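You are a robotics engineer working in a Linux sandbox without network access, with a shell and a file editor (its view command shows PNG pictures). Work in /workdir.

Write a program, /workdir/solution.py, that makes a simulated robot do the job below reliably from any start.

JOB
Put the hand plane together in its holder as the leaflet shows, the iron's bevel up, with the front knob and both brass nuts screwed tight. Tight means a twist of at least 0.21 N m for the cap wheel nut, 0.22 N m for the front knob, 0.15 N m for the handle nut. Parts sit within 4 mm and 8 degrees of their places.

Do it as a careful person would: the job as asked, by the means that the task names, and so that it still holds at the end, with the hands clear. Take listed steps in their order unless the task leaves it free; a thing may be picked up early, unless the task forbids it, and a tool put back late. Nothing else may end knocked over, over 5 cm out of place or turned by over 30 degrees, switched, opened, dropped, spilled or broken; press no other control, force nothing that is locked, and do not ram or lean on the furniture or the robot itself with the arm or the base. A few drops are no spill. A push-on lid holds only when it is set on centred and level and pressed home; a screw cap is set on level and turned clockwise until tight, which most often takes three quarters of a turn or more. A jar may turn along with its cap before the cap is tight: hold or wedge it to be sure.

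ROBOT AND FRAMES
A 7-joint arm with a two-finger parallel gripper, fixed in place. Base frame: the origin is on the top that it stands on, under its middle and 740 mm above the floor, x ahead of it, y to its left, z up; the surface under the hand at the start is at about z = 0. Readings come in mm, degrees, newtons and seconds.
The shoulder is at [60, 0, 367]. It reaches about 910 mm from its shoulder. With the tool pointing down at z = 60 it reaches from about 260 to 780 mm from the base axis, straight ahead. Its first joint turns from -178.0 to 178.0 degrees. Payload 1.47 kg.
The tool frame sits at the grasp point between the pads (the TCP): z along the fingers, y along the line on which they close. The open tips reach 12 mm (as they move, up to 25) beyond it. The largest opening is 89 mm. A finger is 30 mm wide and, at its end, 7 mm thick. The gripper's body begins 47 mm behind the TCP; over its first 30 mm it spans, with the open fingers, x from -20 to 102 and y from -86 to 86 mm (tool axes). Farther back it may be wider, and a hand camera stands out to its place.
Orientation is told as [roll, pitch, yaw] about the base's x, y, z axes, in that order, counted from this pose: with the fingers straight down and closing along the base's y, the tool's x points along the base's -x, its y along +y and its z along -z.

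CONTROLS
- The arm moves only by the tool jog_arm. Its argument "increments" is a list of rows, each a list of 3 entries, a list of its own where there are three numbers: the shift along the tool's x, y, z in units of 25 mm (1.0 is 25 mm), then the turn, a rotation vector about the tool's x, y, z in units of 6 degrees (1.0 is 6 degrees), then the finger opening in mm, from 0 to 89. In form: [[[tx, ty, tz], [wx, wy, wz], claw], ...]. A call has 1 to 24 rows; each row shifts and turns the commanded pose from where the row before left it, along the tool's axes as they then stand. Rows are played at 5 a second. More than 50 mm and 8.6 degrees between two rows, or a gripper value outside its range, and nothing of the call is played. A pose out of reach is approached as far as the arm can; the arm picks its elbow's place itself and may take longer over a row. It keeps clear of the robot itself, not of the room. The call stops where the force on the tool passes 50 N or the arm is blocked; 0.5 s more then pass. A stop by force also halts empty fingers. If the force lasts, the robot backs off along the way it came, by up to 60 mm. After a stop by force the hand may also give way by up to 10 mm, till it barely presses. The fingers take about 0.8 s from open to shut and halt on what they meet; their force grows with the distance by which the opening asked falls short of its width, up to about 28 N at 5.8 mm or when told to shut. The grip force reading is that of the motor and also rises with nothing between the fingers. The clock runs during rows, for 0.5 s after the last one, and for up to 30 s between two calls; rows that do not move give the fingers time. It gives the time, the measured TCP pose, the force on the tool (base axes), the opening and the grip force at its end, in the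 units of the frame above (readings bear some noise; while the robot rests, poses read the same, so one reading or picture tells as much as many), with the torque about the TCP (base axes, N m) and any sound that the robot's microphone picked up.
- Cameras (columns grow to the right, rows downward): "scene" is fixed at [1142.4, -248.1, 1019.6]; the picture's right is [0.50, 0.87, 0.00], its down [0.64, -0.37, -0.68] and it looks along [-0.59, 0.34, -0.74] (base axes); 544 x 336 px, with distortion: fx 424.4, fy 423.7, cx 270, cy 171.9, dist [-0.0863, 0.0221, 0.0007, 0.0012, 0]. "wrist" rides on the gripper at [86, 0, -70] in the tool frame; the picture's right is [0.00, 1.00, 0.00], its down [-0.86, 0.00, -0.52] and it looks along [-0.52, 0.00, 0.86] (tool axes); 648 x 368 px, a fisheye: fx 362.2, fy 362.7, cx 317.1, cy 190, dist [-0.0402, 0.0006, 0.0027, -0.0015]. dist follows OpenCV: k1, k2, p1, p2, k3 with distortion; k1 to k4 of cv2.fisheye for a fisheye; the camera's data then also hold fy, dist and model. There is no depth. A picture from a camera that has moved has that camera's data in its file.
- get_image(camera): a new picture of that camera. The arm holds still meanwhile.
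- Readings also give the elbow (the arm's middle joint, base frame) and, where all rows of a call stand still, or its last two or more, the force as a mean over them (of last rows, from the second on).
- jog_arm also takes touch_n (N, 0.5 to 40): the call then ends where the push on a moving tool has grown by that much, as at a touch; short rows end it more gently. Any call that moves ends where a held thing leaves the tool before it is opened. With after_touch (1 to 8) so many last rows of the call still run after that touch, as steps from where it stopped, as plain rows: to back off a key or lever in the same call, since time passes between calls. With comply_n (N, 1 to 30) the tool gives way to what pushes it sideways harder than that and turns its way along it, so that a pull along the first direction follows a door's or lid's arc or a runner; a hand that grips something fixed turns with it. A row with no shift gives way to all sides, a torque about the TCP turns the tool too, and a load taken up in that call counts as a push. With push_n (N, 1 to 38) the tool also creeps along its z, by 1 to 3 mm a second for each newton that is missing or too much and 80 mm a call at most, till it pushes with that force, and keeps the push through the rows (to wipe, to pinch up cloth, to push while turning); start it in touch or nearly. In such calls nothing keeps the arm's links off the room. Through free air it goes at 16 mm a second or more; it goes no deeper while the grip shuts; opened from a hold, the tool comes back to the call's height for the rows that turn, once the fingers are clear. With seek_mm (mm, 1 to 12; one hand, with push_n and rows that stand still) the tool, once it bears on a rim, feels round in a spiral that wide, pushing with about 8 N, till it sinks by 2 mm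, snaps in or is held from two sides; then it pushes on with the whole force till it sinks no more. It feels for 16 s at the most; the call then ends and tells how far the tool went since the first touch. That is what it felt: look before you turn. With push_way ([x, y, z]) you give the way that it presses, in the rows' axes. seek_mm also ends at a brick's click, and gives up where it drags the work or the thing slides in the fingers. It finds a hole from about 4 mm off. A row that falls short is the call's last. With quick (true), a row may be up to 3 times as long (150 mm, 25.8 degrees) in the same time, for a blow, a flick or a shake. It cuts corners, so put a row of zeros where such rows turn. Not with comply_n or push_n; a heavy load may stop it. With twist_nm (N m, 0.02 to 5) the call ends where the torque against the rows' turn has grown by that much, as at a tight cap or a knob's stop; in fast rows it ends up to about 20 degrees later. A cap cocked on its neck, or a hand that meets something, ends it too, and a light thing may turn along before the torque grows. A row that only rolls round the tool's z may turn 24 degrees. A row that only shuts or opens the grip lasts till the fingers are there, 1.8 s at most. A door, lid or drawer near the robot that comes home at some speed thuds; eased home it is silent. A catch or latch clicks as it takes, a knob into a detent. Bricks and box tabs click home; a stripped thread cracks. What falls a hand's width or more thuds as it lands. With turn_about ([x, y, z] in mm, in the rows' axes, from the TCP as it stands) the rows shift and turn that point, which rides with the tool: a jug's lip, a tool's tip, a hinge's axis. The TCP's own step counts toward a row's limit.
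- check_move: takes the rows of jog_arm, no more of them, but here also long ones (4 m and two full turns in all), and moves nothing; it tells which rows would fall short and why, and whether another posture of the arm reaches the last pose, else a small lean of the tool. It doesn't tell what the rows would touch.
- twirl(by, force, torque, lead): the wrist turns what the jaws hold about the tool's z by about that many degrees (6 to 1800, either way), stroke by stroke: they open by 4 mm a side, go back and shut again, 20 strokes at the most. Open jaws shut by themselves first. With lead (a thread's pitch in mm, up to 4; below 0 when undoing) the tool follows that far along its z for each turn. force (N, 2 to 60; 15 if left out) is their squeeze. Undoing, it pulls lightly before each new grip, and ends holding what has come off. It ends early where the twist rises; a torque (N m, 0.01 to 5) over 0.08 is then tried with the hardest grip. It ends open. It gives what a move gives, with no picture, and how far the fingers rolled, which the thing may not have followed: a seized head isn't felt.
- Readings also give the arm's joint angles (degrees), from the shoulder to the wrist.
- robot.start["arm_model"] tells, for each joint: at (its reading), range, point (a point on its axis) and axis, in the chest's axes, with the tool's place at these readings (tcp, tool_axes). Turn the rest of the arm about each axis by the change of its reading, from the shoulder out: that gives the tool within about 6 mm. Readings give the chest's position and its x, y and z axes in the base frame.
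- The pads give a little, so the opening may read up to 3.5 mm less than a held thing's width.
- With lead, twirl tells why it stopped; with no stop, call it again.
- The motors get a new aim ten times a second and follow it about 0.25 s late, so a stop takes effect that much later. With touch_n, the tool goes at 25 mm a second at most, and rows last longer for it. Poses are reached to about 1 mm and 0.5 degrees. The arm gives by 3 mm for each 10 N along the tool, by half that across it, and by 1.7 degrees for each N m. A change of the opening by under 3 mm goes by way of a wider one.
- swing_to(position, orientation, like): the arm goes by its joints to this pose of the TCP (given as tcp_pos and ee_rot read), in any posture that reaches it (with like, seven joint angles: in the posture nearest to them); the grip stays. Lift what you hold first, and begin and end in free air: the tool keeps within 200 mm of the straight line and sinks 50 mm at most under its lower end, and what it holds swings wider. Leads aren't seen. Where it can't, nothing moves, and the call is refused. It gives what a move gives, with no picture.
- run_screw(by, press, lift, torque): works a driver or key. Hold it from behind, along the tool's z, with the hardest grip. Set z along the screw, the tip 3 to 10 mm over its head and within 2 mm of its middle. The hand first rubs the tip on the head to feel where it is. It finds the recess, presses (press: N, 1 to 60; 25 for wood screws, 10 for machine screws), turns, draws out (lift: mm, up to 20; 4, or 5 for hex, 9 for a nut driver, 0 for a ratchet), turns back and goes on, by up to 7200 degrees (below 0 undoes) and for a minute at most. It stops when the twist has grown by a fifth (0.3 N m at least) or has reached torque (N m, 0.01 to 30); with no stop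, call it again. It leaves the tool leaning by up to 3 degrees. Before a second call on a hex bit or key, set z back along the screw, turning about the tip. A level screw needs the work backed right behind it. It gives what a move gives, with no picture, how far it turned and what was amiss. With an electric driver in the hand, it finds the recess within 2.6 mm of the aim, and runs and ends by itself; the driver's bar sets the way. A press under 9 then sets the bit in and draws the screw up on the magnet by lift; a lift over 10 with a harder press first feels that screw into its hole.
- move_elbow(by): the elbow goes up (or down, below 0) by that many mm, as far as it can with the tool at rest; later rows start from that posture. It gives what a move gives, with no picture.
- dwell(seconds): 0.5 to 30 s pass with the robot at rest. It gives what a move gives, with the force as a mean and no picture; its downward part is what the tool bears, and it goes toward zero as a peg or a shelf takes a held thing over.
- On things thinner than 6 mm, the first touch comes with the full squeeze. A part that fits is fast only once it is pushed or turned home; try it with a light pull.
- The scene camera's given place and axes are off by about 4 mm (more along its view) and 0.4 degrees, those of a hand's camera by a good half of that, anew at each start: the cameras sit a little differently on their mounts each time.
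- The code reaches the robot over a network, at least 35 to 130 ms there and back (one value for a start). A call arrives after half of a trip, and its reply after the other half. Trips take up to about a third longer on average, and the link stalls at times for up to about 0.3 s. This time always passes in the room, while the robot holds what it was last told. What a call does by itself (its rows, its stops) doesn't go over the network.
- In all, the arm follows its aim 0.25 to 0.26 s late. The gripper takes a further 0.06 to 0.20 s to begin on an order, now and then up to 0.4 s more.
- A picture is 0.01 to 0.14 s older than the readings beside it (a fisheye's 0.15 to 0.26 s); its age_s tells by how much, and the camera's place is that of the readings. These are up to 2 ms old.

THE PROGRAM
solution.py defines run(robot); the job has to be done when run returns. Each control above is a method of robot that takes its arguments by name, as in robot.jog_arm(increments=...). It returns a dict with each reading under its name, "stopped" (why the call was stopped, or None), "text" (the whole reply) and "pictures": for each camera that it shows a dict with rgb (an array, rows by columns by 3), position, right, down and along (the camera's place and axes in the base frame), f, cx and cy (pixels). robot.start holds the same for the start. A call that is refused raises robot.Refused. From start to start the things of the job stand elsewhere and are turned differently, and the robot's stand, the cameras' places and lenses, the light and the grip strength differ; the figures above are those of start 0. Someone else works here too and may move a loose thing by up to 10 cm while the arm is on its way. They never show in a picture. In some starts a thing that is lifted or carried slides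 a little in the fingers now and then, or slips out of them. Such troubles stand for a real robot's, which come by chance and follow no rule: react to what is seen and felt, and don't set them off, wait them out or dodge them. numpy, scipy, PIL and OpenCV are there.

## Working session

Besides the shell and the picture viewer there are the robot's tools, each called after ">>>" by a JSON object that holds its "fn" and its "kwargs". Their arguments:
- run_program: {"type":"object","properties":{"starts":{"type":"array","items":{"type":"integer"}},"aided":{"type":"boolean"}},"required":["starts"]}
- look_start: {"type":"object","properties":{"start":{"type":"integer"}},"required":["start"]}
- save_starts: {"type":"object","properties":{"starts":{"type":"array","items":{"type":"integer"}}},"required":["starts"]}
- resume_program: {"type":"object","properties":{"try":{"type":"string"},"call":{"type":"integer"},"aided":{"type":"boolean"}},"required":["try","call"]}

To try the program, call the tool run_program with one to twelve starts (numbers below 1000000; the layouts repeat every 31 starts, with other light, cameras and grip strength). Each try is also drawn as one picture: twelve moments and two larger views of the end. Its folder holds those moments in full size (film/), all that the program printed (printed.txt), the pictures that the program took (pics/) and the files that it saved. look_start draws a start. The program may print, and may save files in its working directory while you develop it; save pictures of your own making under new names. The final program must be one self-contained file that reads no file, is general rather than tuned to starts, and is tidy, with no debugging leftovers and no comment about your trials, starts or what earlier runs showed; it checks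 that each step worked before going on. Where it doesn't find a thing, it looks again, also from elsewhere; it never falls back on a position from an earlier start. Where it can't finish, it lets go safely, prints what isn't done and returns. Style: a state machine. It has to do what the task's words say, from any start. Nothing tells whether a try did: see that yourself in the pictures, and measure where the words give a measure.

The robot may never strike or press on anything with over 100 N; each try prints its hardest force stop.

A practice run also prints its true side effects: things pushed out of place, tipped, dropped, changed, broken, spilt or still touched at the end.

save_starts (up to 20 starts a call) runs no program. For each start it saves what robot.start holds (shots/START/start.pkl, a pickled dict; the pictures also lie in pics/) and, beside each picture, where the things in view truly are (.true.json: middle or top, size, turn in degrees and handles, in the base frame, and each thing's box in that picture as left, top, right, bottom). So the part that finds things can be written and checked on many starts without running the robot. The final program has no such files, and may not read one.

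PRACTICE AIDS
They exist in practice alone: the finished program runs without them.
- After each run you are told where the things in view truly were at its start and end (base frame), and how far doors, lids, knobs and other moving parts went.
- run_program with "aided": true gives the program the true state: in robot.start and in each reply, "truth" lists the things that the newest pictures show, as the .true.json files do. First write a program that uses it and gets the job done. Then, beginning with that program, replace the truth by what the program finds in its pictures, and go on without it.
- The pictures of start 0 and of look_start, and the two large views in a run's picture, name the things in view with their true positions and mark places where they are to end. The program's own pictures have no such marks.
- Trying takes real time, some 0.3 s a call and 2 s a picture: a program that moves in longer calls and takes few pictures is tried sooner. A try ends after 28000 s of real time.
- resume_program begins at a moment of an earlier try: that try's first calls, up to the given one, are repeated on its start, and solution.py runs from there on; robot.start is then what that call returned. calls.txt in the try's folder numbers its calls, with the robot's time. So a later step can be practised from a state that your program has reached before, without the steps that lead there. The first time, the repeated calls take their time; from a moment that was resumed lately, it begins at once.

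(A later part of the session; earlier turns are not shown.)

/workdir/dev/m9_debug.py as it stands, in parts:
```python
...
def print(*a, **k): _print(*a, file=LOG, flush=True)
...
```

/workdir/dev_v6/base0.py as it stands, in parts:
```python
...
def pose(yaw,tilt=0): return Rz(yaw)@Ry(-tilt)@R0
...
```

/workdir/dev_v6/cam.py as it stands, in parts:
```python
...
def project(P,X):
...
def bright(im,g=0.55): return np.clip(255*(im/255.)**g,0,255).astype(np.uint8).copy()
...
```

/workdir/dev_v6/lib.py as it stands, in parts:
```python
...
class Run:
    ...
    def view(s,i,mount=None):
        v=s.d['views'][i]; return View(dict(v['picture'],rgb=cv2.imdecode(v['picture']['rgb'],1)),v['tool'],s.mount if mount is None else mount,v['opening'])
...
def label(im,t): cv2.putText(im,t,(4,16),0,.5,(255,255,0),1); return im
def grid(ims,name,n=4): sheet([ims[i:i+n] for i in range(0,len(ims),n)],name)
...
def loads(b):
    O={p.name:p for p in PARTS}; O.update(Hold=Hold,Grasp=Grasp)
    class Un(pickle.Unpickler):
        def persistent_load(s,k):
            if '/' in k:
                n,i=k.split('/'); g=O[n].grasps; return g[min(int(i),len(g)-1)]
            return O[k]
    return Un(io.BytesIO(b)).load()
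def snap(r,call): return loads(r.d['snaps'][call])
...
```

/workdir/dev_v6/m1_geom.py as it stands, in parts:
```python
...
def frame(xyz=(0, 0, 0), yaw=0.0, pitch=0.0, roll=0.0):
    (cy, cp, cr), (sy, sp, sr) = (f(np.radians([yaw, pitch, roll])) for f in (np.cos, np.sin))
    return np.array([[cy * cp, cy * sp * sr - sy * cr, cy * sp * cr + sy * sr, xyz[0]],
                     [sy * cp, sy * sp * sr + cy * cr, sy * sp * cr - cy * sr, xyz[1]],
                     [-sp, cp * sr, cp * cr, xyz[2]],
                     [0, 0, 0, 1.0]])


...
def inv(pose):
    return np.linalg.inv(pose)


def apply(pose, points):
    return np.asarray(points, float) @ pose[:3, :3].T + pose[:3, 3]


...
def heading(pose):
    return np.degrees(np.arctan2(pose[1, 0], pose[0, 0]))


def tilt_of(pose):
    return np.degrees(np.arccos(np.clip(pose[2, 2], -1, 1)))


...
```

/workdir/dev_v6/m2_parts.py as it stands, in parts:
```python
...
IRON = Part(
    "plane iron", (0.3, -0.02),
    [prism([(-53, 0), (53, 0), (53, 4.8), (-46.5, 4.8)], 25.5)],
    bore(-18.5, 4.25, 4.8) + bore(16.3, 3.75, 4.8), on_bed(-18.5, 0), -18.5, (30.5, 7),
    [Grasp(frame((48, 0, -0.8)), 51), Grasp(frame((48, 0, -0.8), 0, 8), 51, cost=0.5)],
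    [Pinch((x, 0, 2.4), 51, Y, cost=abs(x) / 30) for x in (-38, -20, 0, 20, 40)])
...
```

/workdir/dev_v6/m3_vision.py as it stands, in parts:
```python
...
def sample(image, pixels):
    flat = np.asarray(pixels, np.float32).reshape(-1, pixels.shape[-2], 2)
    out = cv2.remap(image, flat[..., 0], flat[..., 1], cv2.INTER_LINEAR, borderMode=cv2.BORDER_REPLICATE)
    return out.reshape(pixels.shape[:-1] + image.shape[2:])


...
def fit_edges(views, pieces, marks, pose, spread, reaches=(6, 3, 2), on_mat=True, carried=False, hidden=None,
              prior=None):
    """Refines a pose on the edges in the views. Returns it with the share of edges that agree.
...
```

View /workdir/pics/o.png

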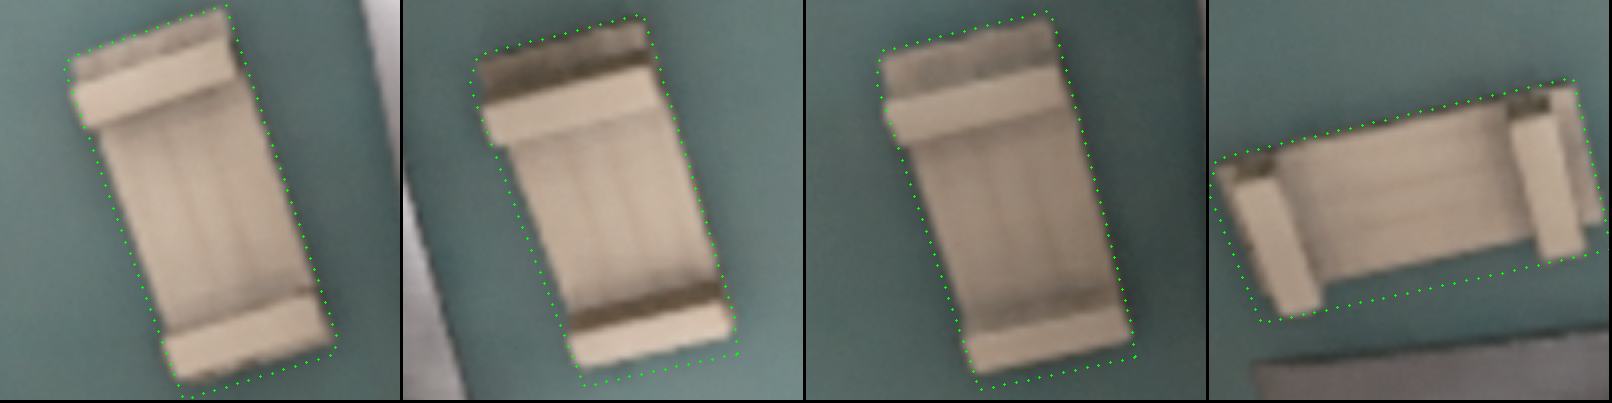

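```bash
cd /workdir/dev; ls ../runs | tr '\n' ' ' | cut -c1-3000; echo; cat > t34.py <<'E'
from lib import *
for d in sorted(glob.glob('/workdir/runs/0[2-4]*')):
    try: L=open(d+'/log.txt').read()
    except Exception: continue
    if 'search plane iron' not in L: continue
    name=d.split('/')[-1]; r=Run('%d.%s'%(int(name[:3]),name.split('start')[1]))
    for k,b in enumerate(r.d.get('exams',[])):
        try: e=loads(b)
        except Exception as x: print(name,k,'bad'); continue
        if e['part'] is IRON: t=e['truth']; print(name,k,[v[0] for v in e['views']], t and (t['centre'],t['yaw'],t['tilt']))
E
python3 t34.py; sed -n '/^def outline/,/^def fit_edges/p' m3_vision.py;  sed -n '/^class View/,/^def match_plan/p' m3_vision.py
```

```text
002_start1 004_start0 005_start0 006_start0 007_start1 008_start2 009_start2 010_start2 011_start2 012_start2 013_start2 014_start2 015_start2 016_start2 017_start2 018_start2 019_start0 019_start18 019_start23 019_start4 020_start18 021_start18 021_start23 021_start30 022_start0 022_start1 022_start10 022_start3 022_start4 022_start5 022_start6 022_start7 022_start8 022_start9 023_start18 023_start2 024_start18 025_start11 025_start12 025_start13 025_start6 025_start7 025_start8 026_start6 027_start12 027_start14 027_start15 027_start16 027_start17 027_start19 027_start20 027_start26 027_start6 027_start8 028_start18 029_start0 029_start1 029_start16 029_start21 029_start22 029_start24 029_start25 029_start26 029_start27 029_start28 029_start29 029_start3 030_start21 031_start22 032_start25 032_start33 032_start35 032_start36 032_start38 032_start40 032_start41 032_start42 032_start44 032_start49 032_start54 032_start61 033_start62 033_start63 033_start64 033_start65 033_start66 033_start67 033_start68 033_start69 033_start70 033_start71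 033_start72 033_start73 034_start62 035_start62 036_start15 036_start30 036_start74 036_start75 036_start76 036_start77 036_start78 036_start79 036_start80 036_start81 036_start82 036_start83 037_start76 038_start15 039_start15 039_start30 039_start75 039_start76 039_start84 039_start85 039_start86 039_start87 039_start88 039_start89 039_start90 039_start91 040_start15 041_start100 041_start15 041_start30 041_start75 041_start92 041_start93 041_start94 041_start95 041_start96 041_start97 041_start98 041_start99 

023_start18 3 [64, 65, 66, 67, 68, 69] ([342.0, 295.0, 11.0], -26.0, 19)
023_start18 4 [72, 73, 74, 75, 76, 77] ([343.0, 295.0, 11.0], -27.0, 19)
023_start18 5 [80, 81, 82, 83, 84, 85] ([342.0, 292.0, 10.0], -29.0, 18)
023_start2 5 [61, 62, 63, 64, 65, 66] ([266.0, 239.0, 3.0], 3.0, 0)
024_start18 0 [3, 4, 5, 6, 7, 8] ([330.0, 292.0, 8.0], -28.0, 12)
024_start18 1 [10, 11, 12, 13, 14, 15] ([330.0, 288.0, 7.0], -32.0, 11)
024_start18 2 [20, 21, 22] ([531.0, 92.0, 3.0], -33.0, 0)
025_start6 0 [32, 33, 34] ([18.0, 259.0, 17.0], -6.0, 0)
025_start6 1 [36, 37, 38] ([19.0, 231.0, 11.0], -5.0, 19)
025_start6 2 [40, 41, 42] ([19.0, 231.0, 11.0], -5.0, 19)
025_start6 3 [44, 45, 46] ([19.0, 231.0, 11.0], -5.0, 19)
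025_start6 4 [48, 49, 50] ([19.0, 231.0, 11.0], -5.0, 19)
025_start6 5 [52, 53, 54] ([19.0, 231.0, 11.0], -5.0, 19)
029_start21 0 [42, 43, 44] ([517.0, 100.0, 3.0], 30.0, 0)
029_start21 1 [54, 55, 56] ([521.0, 98.0, 3.0], 30.0, 0)
029_start21 2 [66, 67, 68] ([514.0, 106.0, 3.0], 27.0, 0)
029_start24 1 [43, 44, 45] ([211.0, 34.0, 16.0], 33.0, 0)
029_start24 2 [56, 57, 58] ([509.0, -111.0, 3.0], 32.0, 0)
029_start26 0 [31, 32, 33] ([205.0, -46.0, 16.0], -71.0, 0)
029_start26 1 [44, 45, 46] ([277.0, -361.0, 3.0], -33.0, 0)
029_start29 0 [26, 27, 28] ([190.0, -60.0, 16.0], -47.0, 0)
030_start21 0 [7, 8, 9] ([521.0, 87.0, 3.0], 32.0, 0)
032_start38 0 [30, 31, 32] ([188.0, -21.0, 16.0], -37.0, 0)
032_start44 0 [34, 35, 36] ([180.0, -12.0, 16.0], -48.0, 0)
033_start68 0 [49, 50, 51] None
033_start68 1 [56, 57, 58] None
033_start69 0 [26, 27, 28] None
033_start73 0 [37, 38, 39] None
036_start75 0 [32, 33, 34] ([180.0, -12.0, 16.0], -48.0, 0)
039_start75 2 [48, 49, 50] ([180.0, -12.0, 16.0], -48.0, 0)
039_start84 0 [37, 38, 39] ([518.0, 39.0, 3.0], 31.0, 0)
039_start84 1 [44, 45, 46] ([528.0, 65.0, 3.0], 50.0, 0)
039_start86 0 [37, 38, 39] ([211.0, 34.0, 16.0], 33.0, 0)
039_start88 0 [31, 32, 33] ([205.0, -46.0, 16.0], -71.0, 0)
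039_start88 1 [39, 40, 41] ([262.0, -280.0, 3.0], -49.0, 0)
039_start88 2 [52, 53, 54] ([284.0, -359.0, 3.0], 20.0, 0)
039_start88 3 [59, 60, 61] ([282.0, -360.0, 3.0], 20.0, 0)
039_start91 0 [26, 27, 28] ([190.0, -60.0, 16.0], -47.0, 0)
041_start100 0 [26, 27, 28] ([188.0, -21.0, 16.0], -37.0, 0)
041_start75 0 [32, 33, 34] ([180.0, -12.0, 16.0], -48.0, 0)
041_start93 0 [30, 31, 32, 33, 34, 35] ([288.0, 291.0, 11.0], 0.0, 9)
041_start93 1 [40, 41, 42] ([510.0, 89.0, 3.0], 31.0, 0)
041_start99 0 [40, 41, 42] ([6.0, 234.0, 3.0], -27.0, 0)
041_start99 1 [44, 45, 46] ([6.0, 234.0, 3.0], -27.0, 0)
041_start99 2 [48, 49, 50] ([6.0, 234.0, 3.0], -27.0, 0)
041_start99 3 [52, 53, 54] ([6.0, 234.0, 3.0], -27.0, 0)
041_start99 4 [56, 57, 58] ([6.0, 234.0, 3.0], -27.0, 0)
041_start99 5 [60, 61, 62] ([6.0, 234.0, 3.0], -27.0, 0)
041_start99 6 [64, 65, 66] ([6.0, 234.0, 3.0], -27.0, 0)
041_start99 7 [68, 69, 70] ([6.0, 234.0, 3.0], -27.0, 0)
041_start99 8 [72, 73, 74] ([6.0, 234.0, 3.0], -27.0, 0)
041_start99 9 [76, 77, 78] ([6.0, 234.0, 3.0], -27.0, 0)
041_start99 10 [80, 81, 82] ([6.0, 234.0, 3.0], -27.0, 0)
041_start99 11 [84, 85, 86] ([6.0, 234.0, 3.0], -27.0, 0)
def outline(view, pieces, marks, pose, hidden, spacing=3.0):
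    """Points on a thing's visible outline and marks: (in its frame, outward normals, on the outline?)."""
    points, ahead, outer = [], [], []
    for index, piece in enumerate(list(pieces) + list(marks)):
        world = apply(pose, piece)
        order = view.hull(world)
        if order is None:
            continue
        loop = piece[np.r_[order, order[0]]]
        pixels = view.project(apply(pose, loop))
        along = np.r_[0, np.cumsum(norm(np.diff(pixels, axis=0)))]
        at = np.arange(0.3, along[-1], spacing if index < len(pieces) else 1.5)
        here, there = (np.stack([np.interp(at + d, along, c, period=along[-1]) for c in loop.T], -1)
                       for d in (-0.2, 0.2))
        points.append((here + there) / 2)
        ahead.append(there)
        outer.append(np.full(len(at), index < len(pieces)))
    if not points:
        return np.zeros((0, 3)), np.zeros((0, 2)), np.zeros(0, bool)
    points, ahead, outer = np.vstack(points), np.vstack(ahead), np.concatenate(outer)
    pixels = view.project(apply(pose, points))
    tangent = view.project(apply(pose, ahead)) - pixels
    normals = tangent[:, ::-1] * (1, -1) / np.maximum(norm(tangent), 1e-9)[:, None]
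    keep = view.inside(pixels, 4) & (sample(hidden, pixels) == 0)
    keep &= ~outer | (sample(view.mask(pieces, pose).astype(np.float32), pixels + 2.0 * normals) < 0.3)
    if (~outer).any():
        eye = apply(inv(pose), view.pose[:3, 3]) - points[~outer]
        path = points[~outer][:, None] + (eye / norm(eye)[:, None])[:, None] * np.arange(2, 40, 1.5)[:, None]
        for piece in pieces:
            planes = ConvexHull(piece).equations
            keep[~outer] &= (path @ planes[:, :3].T + planes[:, 3]).max(-1).min(-1) > -0.3
    return points[keep], normals[keep], outer[keep]


def edge_profiles(view, pixels, normals, outer, reach, on_mat):
    """How much each step along each normal looks like the thing's edge."""
    steps = np.arange(-reach - 0.5, reach + 0.6, 0.5)
    line = pixels[:, None] + steps[:, None] * normals[:, None]
    sideways = normals[:, None, ::-1] * (1, -1)
    colour = sum(sample(view.rgb, line + d * sideways) for d in (-1, 0, 1)) / 3
    change = colour[:, 2:] - colour[:, :-2]
    strength = norm(change - 0.6 * change.mean(-1, keepdims=True)) / (colour[:, 1:-1].mean(-1).mean(-1)[:, None] + 30)
    if on_mat:
        drop = (sample(view.solid, line - 2 * normals[:, None]) - sample(view.solid, line + 2 * normals[:, None]))
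        strength[outer] *= np.clip(drop[outer, 1:-1] * 1.5, 0.05, 1)
    return steps[1:-1], strength


def fit_edges(views, pieces, marks, pose, spread, reaches=(6, 3, 2), on_mat=True, carried=False, hidden=None,
class View:
    """One picture with its camera. Tints are log colour ratios relative to the bench mat."""

    def __init__(self, picture, tool=None, mount=None, opening=None):
        self.lens, self.tool, self.opening, self.before = picture, tool, opening, None
        self.rgb = picture["rgb"].astype(np.float32)
        self.size = np.array(self.rgb.shape[1::-1])
        if tool is None:
            self.pose = frame(picture["position"])
            self.pose[:3, :3] = np.array([picture["right"], picture["down"], picture["along"]]).T
        else:
            self.pose = tool @ mount
        log = np.log(cv2.GaussianBlur(self.rgb, (0, 0), 0.7) + 8)
        tint = np.dstack([log[..., 0] - log[..., 1], log[..., 2] - log[..., 1], log[..., 1]])
        teal = (tint[..., 0] < -0.12) & (tint[..., 1] > tint[..., 0]) & (tint[..., 2] > 3.7)
        self.tint = tint - (np.median(tint[teal], axis=0) if teal.sum() > 500 else np.float32([-0.4, 0, 4.8]))
        self.solid = np.clip(np.maximum(self.tint[..., 0] / 0.36, -self.tint[..., 1] / 0.5), 0, 1)

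    def project(self, points, pose=None):
        local = apply(inv(self.pose if pose is None else pose), points)
        k, z = self.lens["dist"], local[..., 2]
        if self.lens["model"] == "fisheye":
            radius = np.maximum(norm(local[..., :2]), 1e-9)
            angle = np.minimum(np.arctan2(radius, z), 1.45)
            flat = local[..., :2] * (angle * np.polyval([*k[3::-1], 1], angle ** 2) / radius)[..., None]
        else:
            flat = local[..., :2] / np.maximum(z, 1.0)[..., None]
            flat = flat * np.polyval([k[1], k[0], 1], np.minimum(norm(flat), 1.2) ** 2)[..., None]
        return flat * (self.lens["f"], self.lens["fy"]) + (self.lens["cx"], self.lens["cy"])

    def onto(self, pixels, z):
        """Where the rays through these pixels meet the level z."""
        flat = (np.asarray(pixels, float) - (self.lens["cx"], self.lens["cy"])) / (self.lens["f"], self.lens["fy"])
        seen, k = np.maximum(norm(flat), 1e-9), self.lens["dist"]
        fisheye = self.lens["model"] == "fisheye"
        true = seen
        for _ in range(6):
            true = seen / np.polyval([*k[3::-1], 1] if fisheye else [k[1], k[0], 1], true ** 2)
        flat = flat * ((np.tan(true) if fisheye else true) / seen)[..., None]
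        rays = np.concatenate([flat, np.ones_like(flat[..., :1])], -1) @ self.pose[:3, :3].T
        return self.pose[:3, 3] + rays * ((z - self.pose[2, 3]) / np.minimum(rays[..., 2], -1e-3))[..., None]

    def scale(self, point):
        """Millimetres per pixel at a point."""
        return norm(point - self.pose[:3, 3]) / self.lens["f"]

    def inside(self, pixels, margin=2):
        return np.all((pixels > margin) & (pixels < self.size - 1 - margin), axis=-1)

    def hull(self, points):
        """The indices of the points that make up a convex piece's outline, or None if it is behind."""
        local = apply(inv(self.pose), points)
        if local[:, 2].max() < 5:
            return None
        flat = local[:, :2] / np.maximum(local[:, 2:], 5)
        return cv2.convexHull((flat * 400).astype(np.float32), returnPoints=False).ravel()

    def mask(self, pieces, pose=np.eye(4), grow=0):
        """The pixels that convex pieces cover."""
        out = np.zeros(self.rgb.shape[:2], np.uint8)
        for piece in pieces:
            points = apply(pose, piece)
            order = self.hull(points)
            if order is not None:
                rim = np.linspace(points[order], points[np.roll(order, -1)], 1 if len(order) > 10 else 12,
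                                  endpoint=False, axis=1).reshape(-1, 3)
                cv2.fillPoly(out, [np.round(self.project(rim) * 8).astype(np.int32)], 1, shift=3)
        return cv2.dilate(out, np.ones((2 * grow + 1,) * 2, np.uint8)) if grow else out

    def fingers(self):
        if self.tool is None:
            return np.zeros(self.rgb.shape[:2], np.uint8)
        tip, side = tip_reach(self.opening), self.opening / 2
        finger = [block((-15, side, tip - 20), (15, side + 7, tip)),
                  block((-16, side, tip - 70), (16, side + 15, tip - 14))]
        return self.mask(finger + [piece * (1, -1, 1) for piece in finger], self.tool, grow=2)


def sample(image, pixels):
    flat = np.asarray(pixels, np.float32).reshape(-1, pixels.shape[-2], 2)
    out = cv2.remap(image, flat[..., 0], flat[..., 1], cv2.INTER_LINEAR, borderMode=cv2.BORDER_REPLICATE)
    return out.reshape(pixels.shape[:-1] + image.shape[2:])


def match_plan(views, z, patches, around, reach, yaws, cell=4.0):
```

```bash
cd /workdir/dev; cat > t35.py <<'E'
from lib import *
ims=[]
for name in ('41.99','41.94','41.96','41.97','41.100','41.15'):
    r=Run(name); V=r.d['views']; idx=[i for i,v in enumerate(V) if v['state']=='size_up plane iron'][:2]
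    for i in idx:
        t=V[i]['truth']['plane iron']; P=frame((*t['centre'][:2],14),t['yaw']); v=r.view(i)
        c=v.project(apply(P,(-25,0,2))[None])[0].astype(int)
        im=np.pad(v.rgb,((80,80),(80,80),(0,0)))[c[1]+20:c[1]+140,c[0]+20:c[0]+140]
        ims.append(label(cv2.resize(bright(im,.9),None,fx=3,fy=3,interpolation=cv2.INTER_CUBIC),name))
grid(ims,'o',4)
E
python3 t35.py; grep -v "hypothesis\|^   stock\|truth-held" ../runs/033_start68/log.txt | sed -n '/size_up plane iron/,/size_up lever cap/p' | cut -c1-170 | head -60
```

```text
(1089, 1452, 3)
[95 t=192 v31] size_up plane iron
[100 t=203 v33] approach plane iron
   grasp False w 51 lean 13.00 cost 8.73 stood True
   located [ 20.74 273.12] -13.20 0.97
[103 t=210 v34] pick plane iron
   located [ 20.96 273.15] -13.19 0.94
   gripped 50.80 27.90 [0.1, -0.8, -0.5] [ 0.65  0.27 -0.14 -0.1   0.12  0.09]
   lifted 50.80 [0.2, -1.1, -2.7]
[112 t=223 v36] put_down plane iron
   hold 0.00 0.00 match 0.87 width 50.80 gap 39.11
    #116 stopped stopped in row 5: the force on the tool changed by
   put down [-0.74  0.19  0.82  0.3  -0.   -0.01] tilt 5.58 low 3.72
[120 t=239 v37] size_up plane iron
[127 t=257 v39] approach plane iron
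   grasp False w 51 lean 0.00 cost 1.47 stood True
   located [529.91  12.84] -12.10 0.89
[130 t=262 v40] pick plane iron
   located [529.95  13.05] -12.02 0.85
   gripped 50.90 28.10 [-1.0, 0.6, 0.0] [ 0.5   0.66 -0.5   0.1  -0.2  -0.12]
   lifted 50.90 [0.0, 1.2, -1.7]
[138 t=273 v42] put_down plane iron
   hold 0.00 0.00 match 0.92 width 50.90 gap 25.70
    #142 stopped stopped in row 4: the force on the tool changed by
   put down [-0.38  0.19 -0.4   0.   -0.1   0.1 ] tilt 0.10 low 0.31
[145 t=283 v43] size_up plane iron
[150 t=294 v45] approach plane iron
   grasp True w 51 lean 0.00 cost 0.00 stood True
   located [529.53  14.22] 18.04 0.94
[154 t=303 v46] pick plane iron
   located [529.51  14.53] 17.97 0.89
   gripped 51.10 27.90 [-0.2, 0.2, 3.3] [ 0.01 -1.09 -0.9  -0.   -0.1  -0.03]
   lifted 51.10 [-0.5, 0.1, -2.1]
[161 t=314 v48] carry plane iron
    #163 jog_arm {} t: 318.9 | tcp_pos: [560.1, 53.1, 204.4] | ee_rot: [-0.6, -0.9, 43.2] | moment: [-0.1, -0.02, 0.0] | gripper_width: 0.2 | heard: thud | stopped in row
   TROUBLE carry plane iron the arm was stopped on its way (stopped in row 9: the held thing left the tool; the commanded pose is now the measured one)
plane iron: the arm was stopped on its way (stopped in row 9: the held thing left the tool; the commanded pose is now the measured one)
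[163 t=319 v48] recover plane iron
[165 t=321 v48] search plane iron
   examine [631.22 -45.34  10.  ]
   exam 0
   found 0.90 49 50 51
[175 t=343 v52] resume plane iron
[175 t=343 v52] approach plane iron
   grasp False w 51 lean 40.00 cost 30.17 stood False
[178 t=354 v52] pick plane iron
   located [637.34 -48.95] -33.41 0.77
   gripped 50.80 27.30 [0.3, -0.4, 0.5] [-0.11 -0.72  0.3  -0.12  0.1  -0.19]
   lifted 50.80 [0.1, 0.2, -1.2]
[187 t=366 v54] put_down plane iron
   hold 0.25 0.00 match 0.99 width 50.80 gap 31.57
   unwound [ 25.4   5.7 -26.9 130.  -62.1  20.5 -92.8] [43.1, -7.9, -8.1, 117.7, -1.3, 69.8, -92.0]
    #194 stopped stopped in row 5: the force on the tool changed by
   put down [-1.9  -2.04  1.65 -0.15  0.2   0.16] tilt 69.48 low -2.22
[197 t=389 v55] search plane iron
   examine [569.47 -39.94  10.  ]
   unwound [-115.2  -66.1   84.8  101.9   50.    93.6  102.6] [119.3, 49.3, -110.6, 113.9, 44.9, 89.0, 66.1]
   swung [36.6, -7.4, -2.0, 117.5, -0.3, 70.3, 102.9] None
   exam 1
   found 0.92 56 57 58
[214 t=442 v59] resume plane iron
```

View /workdir/pics/o.png

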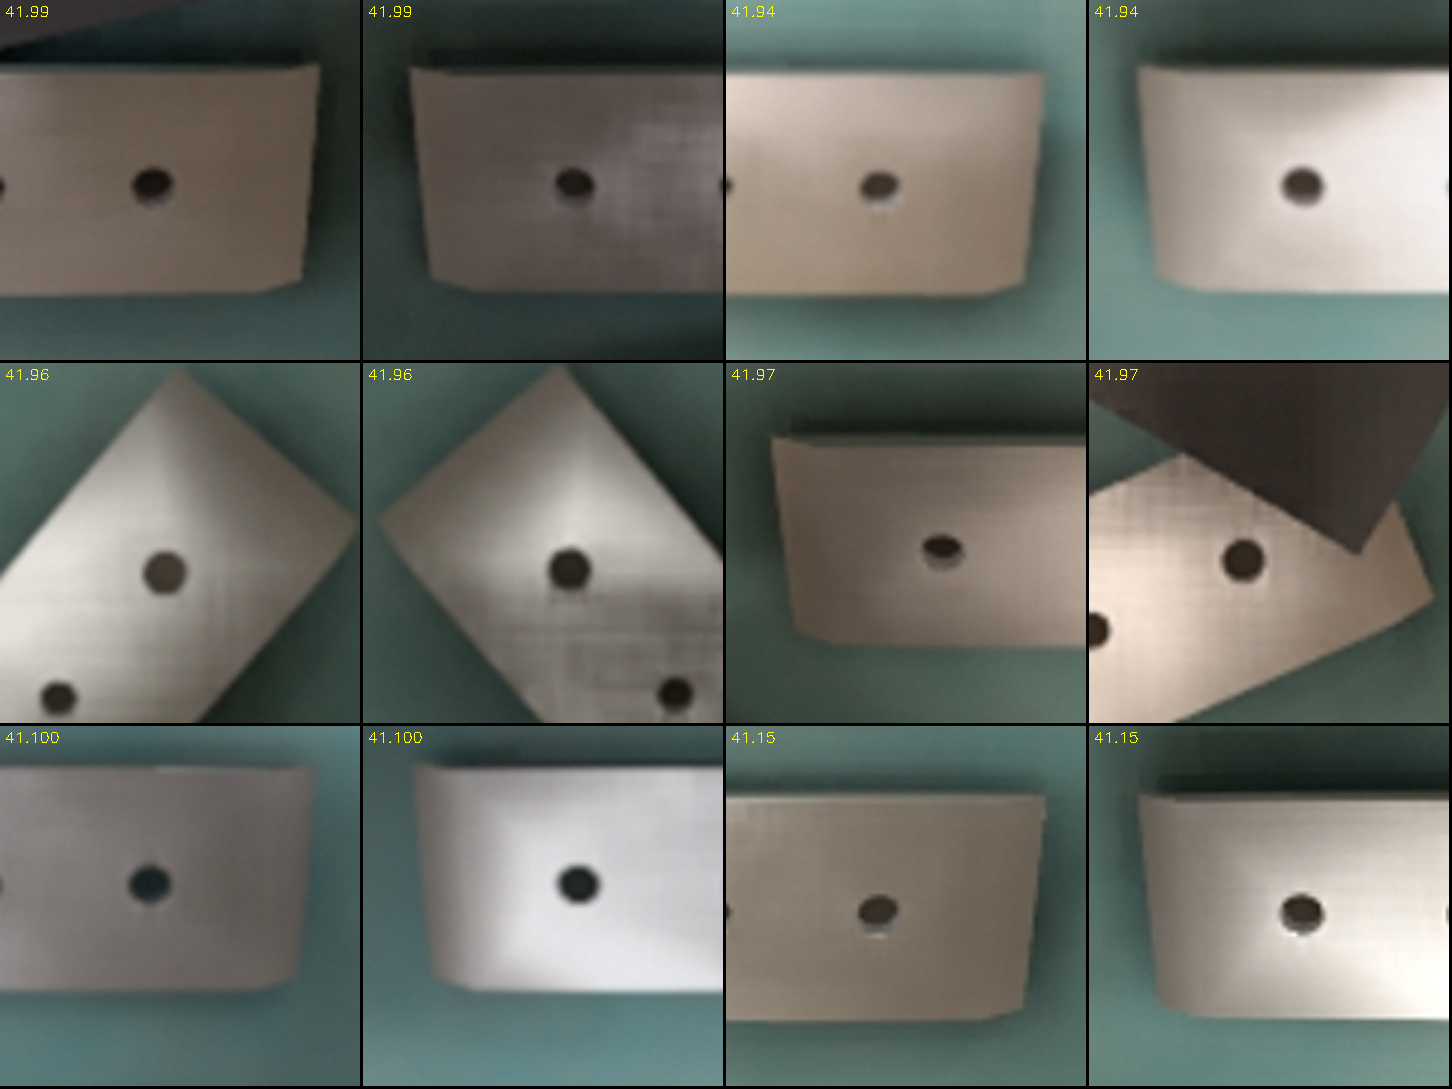

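```bash
cd /workdir/dev; cat > t36.py <<'E'
from lib import *
def bevels(view, pose):
    far = -25.5 * np.sign(apply(inv(pose), view.pose[:3, 3])[1])
    lines = [[(x, far, z) for z in np.arange(0.5, 7, 0.5)] for x in (-50.5, -44, 50.5, 44)]
    height = sample(view.solid, view.project(apply(pose, np.array(lines)))).sum(1)
    return 1 - height[::2] / np.maximum(height[1::2], 1), height
for d in sorted(glob.glob('/workdir/runs/033*')+glob.glob('/workdir/runs/039*')+glob.glob('/workdir/runs/041*')):
    name=d.split('/')[-1]; r=Run('%d.%s'%(int(name[:3]),name.split('start')[1])); V=r.d['views']
    calls=sorted(r.d['snaps']); out=[]
    for i,v in enumerate(V):
        if v['state']!='size_up plane iron': continue
        c=min(c for c in calls if c>=v['call']); P=snap(r,c)['world']['loose'].get(IRON)
        if P is None: continue
        view=r.view(i); P2,sh=fit_edges([view],IRON.pieces,IRON.marks,P,(2,2,0,0,0,2),(3,2,2))
        b,h=bevels(view,P2); out.append('%d: %5.2f %5.2f'%(i,*b))
    print(name.ljust(13),' | '.join(out))
E
python3 t36.py
```

```text
033_start62   25:  0.53  0.03 | 26:  0.73  0.01
033_start63   25:  0.52 -0.09 | 26:  0.65  0.04
033_start64   25:  0.72  0.01 | 26:  0.59 -0.01
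033_start65   25:  0.38  0.02 | 26:  0.69  0.04
033_start66   25:  0.64 -0.01 | 26:  0.50  0.10 | 31:  0.55  0.03 | 32:  0.70 -0.04
033_start67   25:  0.69  0.07 | 26:  0.60  0.04 | 31:  0.51 -0.00 | 32:  0.77 -0.01
033_start68   31:  0.58 -0.00 | 32:  0.55 -0.02 | 37:  0.56 -0.02 | 38:  0.49  0.00 | 43:  0.64 -0.03 | 44:  0.52 -0.02
033_start69   33:  0.57  0.03 | 34:  0.61  0.02
033_start70   28:  0.52  0.06 | 29:  0.73  0.04
033_start71   29:  0.50  0.11 | 30:  0.71  0.03
033_start72   25:  0.69 -0.01 | 26:  0.65 -0.01
033_start73   25:  0.50  0.08 | 26:  0.31 -0.01 | 31:  0.66  0.05 | 32:  0.66  0.04
039_start15   25:  0.66 -0.02 | 26:  0.82  0.02
039_start30   25:  0.53 -0.03 | 26:  0.56  0.04
039_start75   55:  0.54 -0.03 | 56:  0.79  0.02 | 61:  0.68  0.01 | 62:  0.54  0.03
039_start76   31:  0.59  0.06 | 32:  0.64  0.03
039_start84   25:  0.73  0.09 | 26:  0.82  0.05 | 31:  0.54  0.02 | 32:  0.54  0.11
039_start85   25:  0.57  0.08 | 26:  0.67  0.04
039_start86   44:  0.54  0.03 | 45:  0.57  0.00
039_start87   25:  0.42  0.05 | 26:  0.64 -0.01
039_start88   46:  0.55  0.05 | 47:  0.54  0.04
039_start89   26:  0.49  0.00 | 27:  0.80  0.02
039_start90   25:  0.73 -0.01 | 26:  0.63  0.03
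039_start91   33:  0.70  0.07 | 34:  0.56  0.02
041_start100  33:  0.66  0.02 | 34:  0.66  0.05
041_start15   39:  0.63  0.03 | 40:  0.74  0.00
041_start30   27:  0.59  0.04 | 28:  0.49  0.03
041_start75   39:  0.51  0.02 | 40:  0.53  0.00
041_start92   35:  0.55  0.01 | 36:  0.48  0.06
041_start93   25:  0.64  0.08 | 26:  0.77 -0.00
041_start94   26:  0.57 -0.04 | 27:  0.74  0.02
041_start95   25:  0.58  0.04 | 26:  0.61  0.03
041_start96   28:  0.37  0.01 | 29:  0.35 -0.01
041_start97   25:  0.57  0.02 | 26:  0.44  0.11 | 31:  0.54  0.04 | 32:  0.65 -0.00
041_start98   26:  0.72 -0.06 | 27:  0.57  0.03 | 32:  0.49 -0.01 | 33:  0.69  0.02
041_start99   33:  0.54  0.01 | 34:  0.56 -0.00
```

```bash
cd /workdir/dev; cat > t37.py <<'E'
from lib import *
exec(open('t36.py').read().split('for d in')[0])
r=Run('33.68'); ims=[]
for call,idx in ((175,(49,50,51)),(214,(56,57,58))):
    P=snap(r,call)['world']['loose'][IRON]; print(tilt_of(P),heading(P))
    if tilt_of(P)>90: P=P@frame((0,0,4.8),roll=180)
    for i in idx:
        v=r.view(i); P2,sh=fit_edges([v],IRON.pieces,IRON.marks,P,(2,2,0,0,0,2),(3,2,2)); print(i,*bevels(v,P2),apply(inv(P),v.pose[:3,3]))
        c=v.project(apply(P,(0,0,2))[None])[0].astype(int)
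        im=np.pad(v.rgb,((100,100),(100,100),(0,0)))[c[1]:c[1]+200,c[0]:c[0]+200]
        ims.append(label(cv2.resize(bright(im,.9),None,fx=2.5,fy=2.5,interpolation=cv2.INTER_CUBIC),str(i)))
grid(ims,'o',3)
E
python3 t37.py
```

```text
179.53727618779152 -33.41257997901851
49 [0.05 0.01] [7.93 8.37 7.7  7.76] [-62.32 152.28 271.02]
50 [0.   0.03] [8.52 8.53 7.96 8.23] [-114.89 -128.02  269.91]
51 [0.08 0.07] [6.8  7.42 7.48 8.02] [152.4  -33.59 270.46]
0.0 116.49195418970683
56 [ 0.61 -0.05] [2.54 6.58 8.34 7.94] [ 127.06 -106.    270.87]
57 [0.56 0.05] [3.19 7.24 8.13 8.57] [ 29.85 164.16 269.98]
58 [0.31 0.03] [5.36 7.79 6.71 6.95] [-152.05  -52.52  270.71]
(1006, 1509, 3)
```

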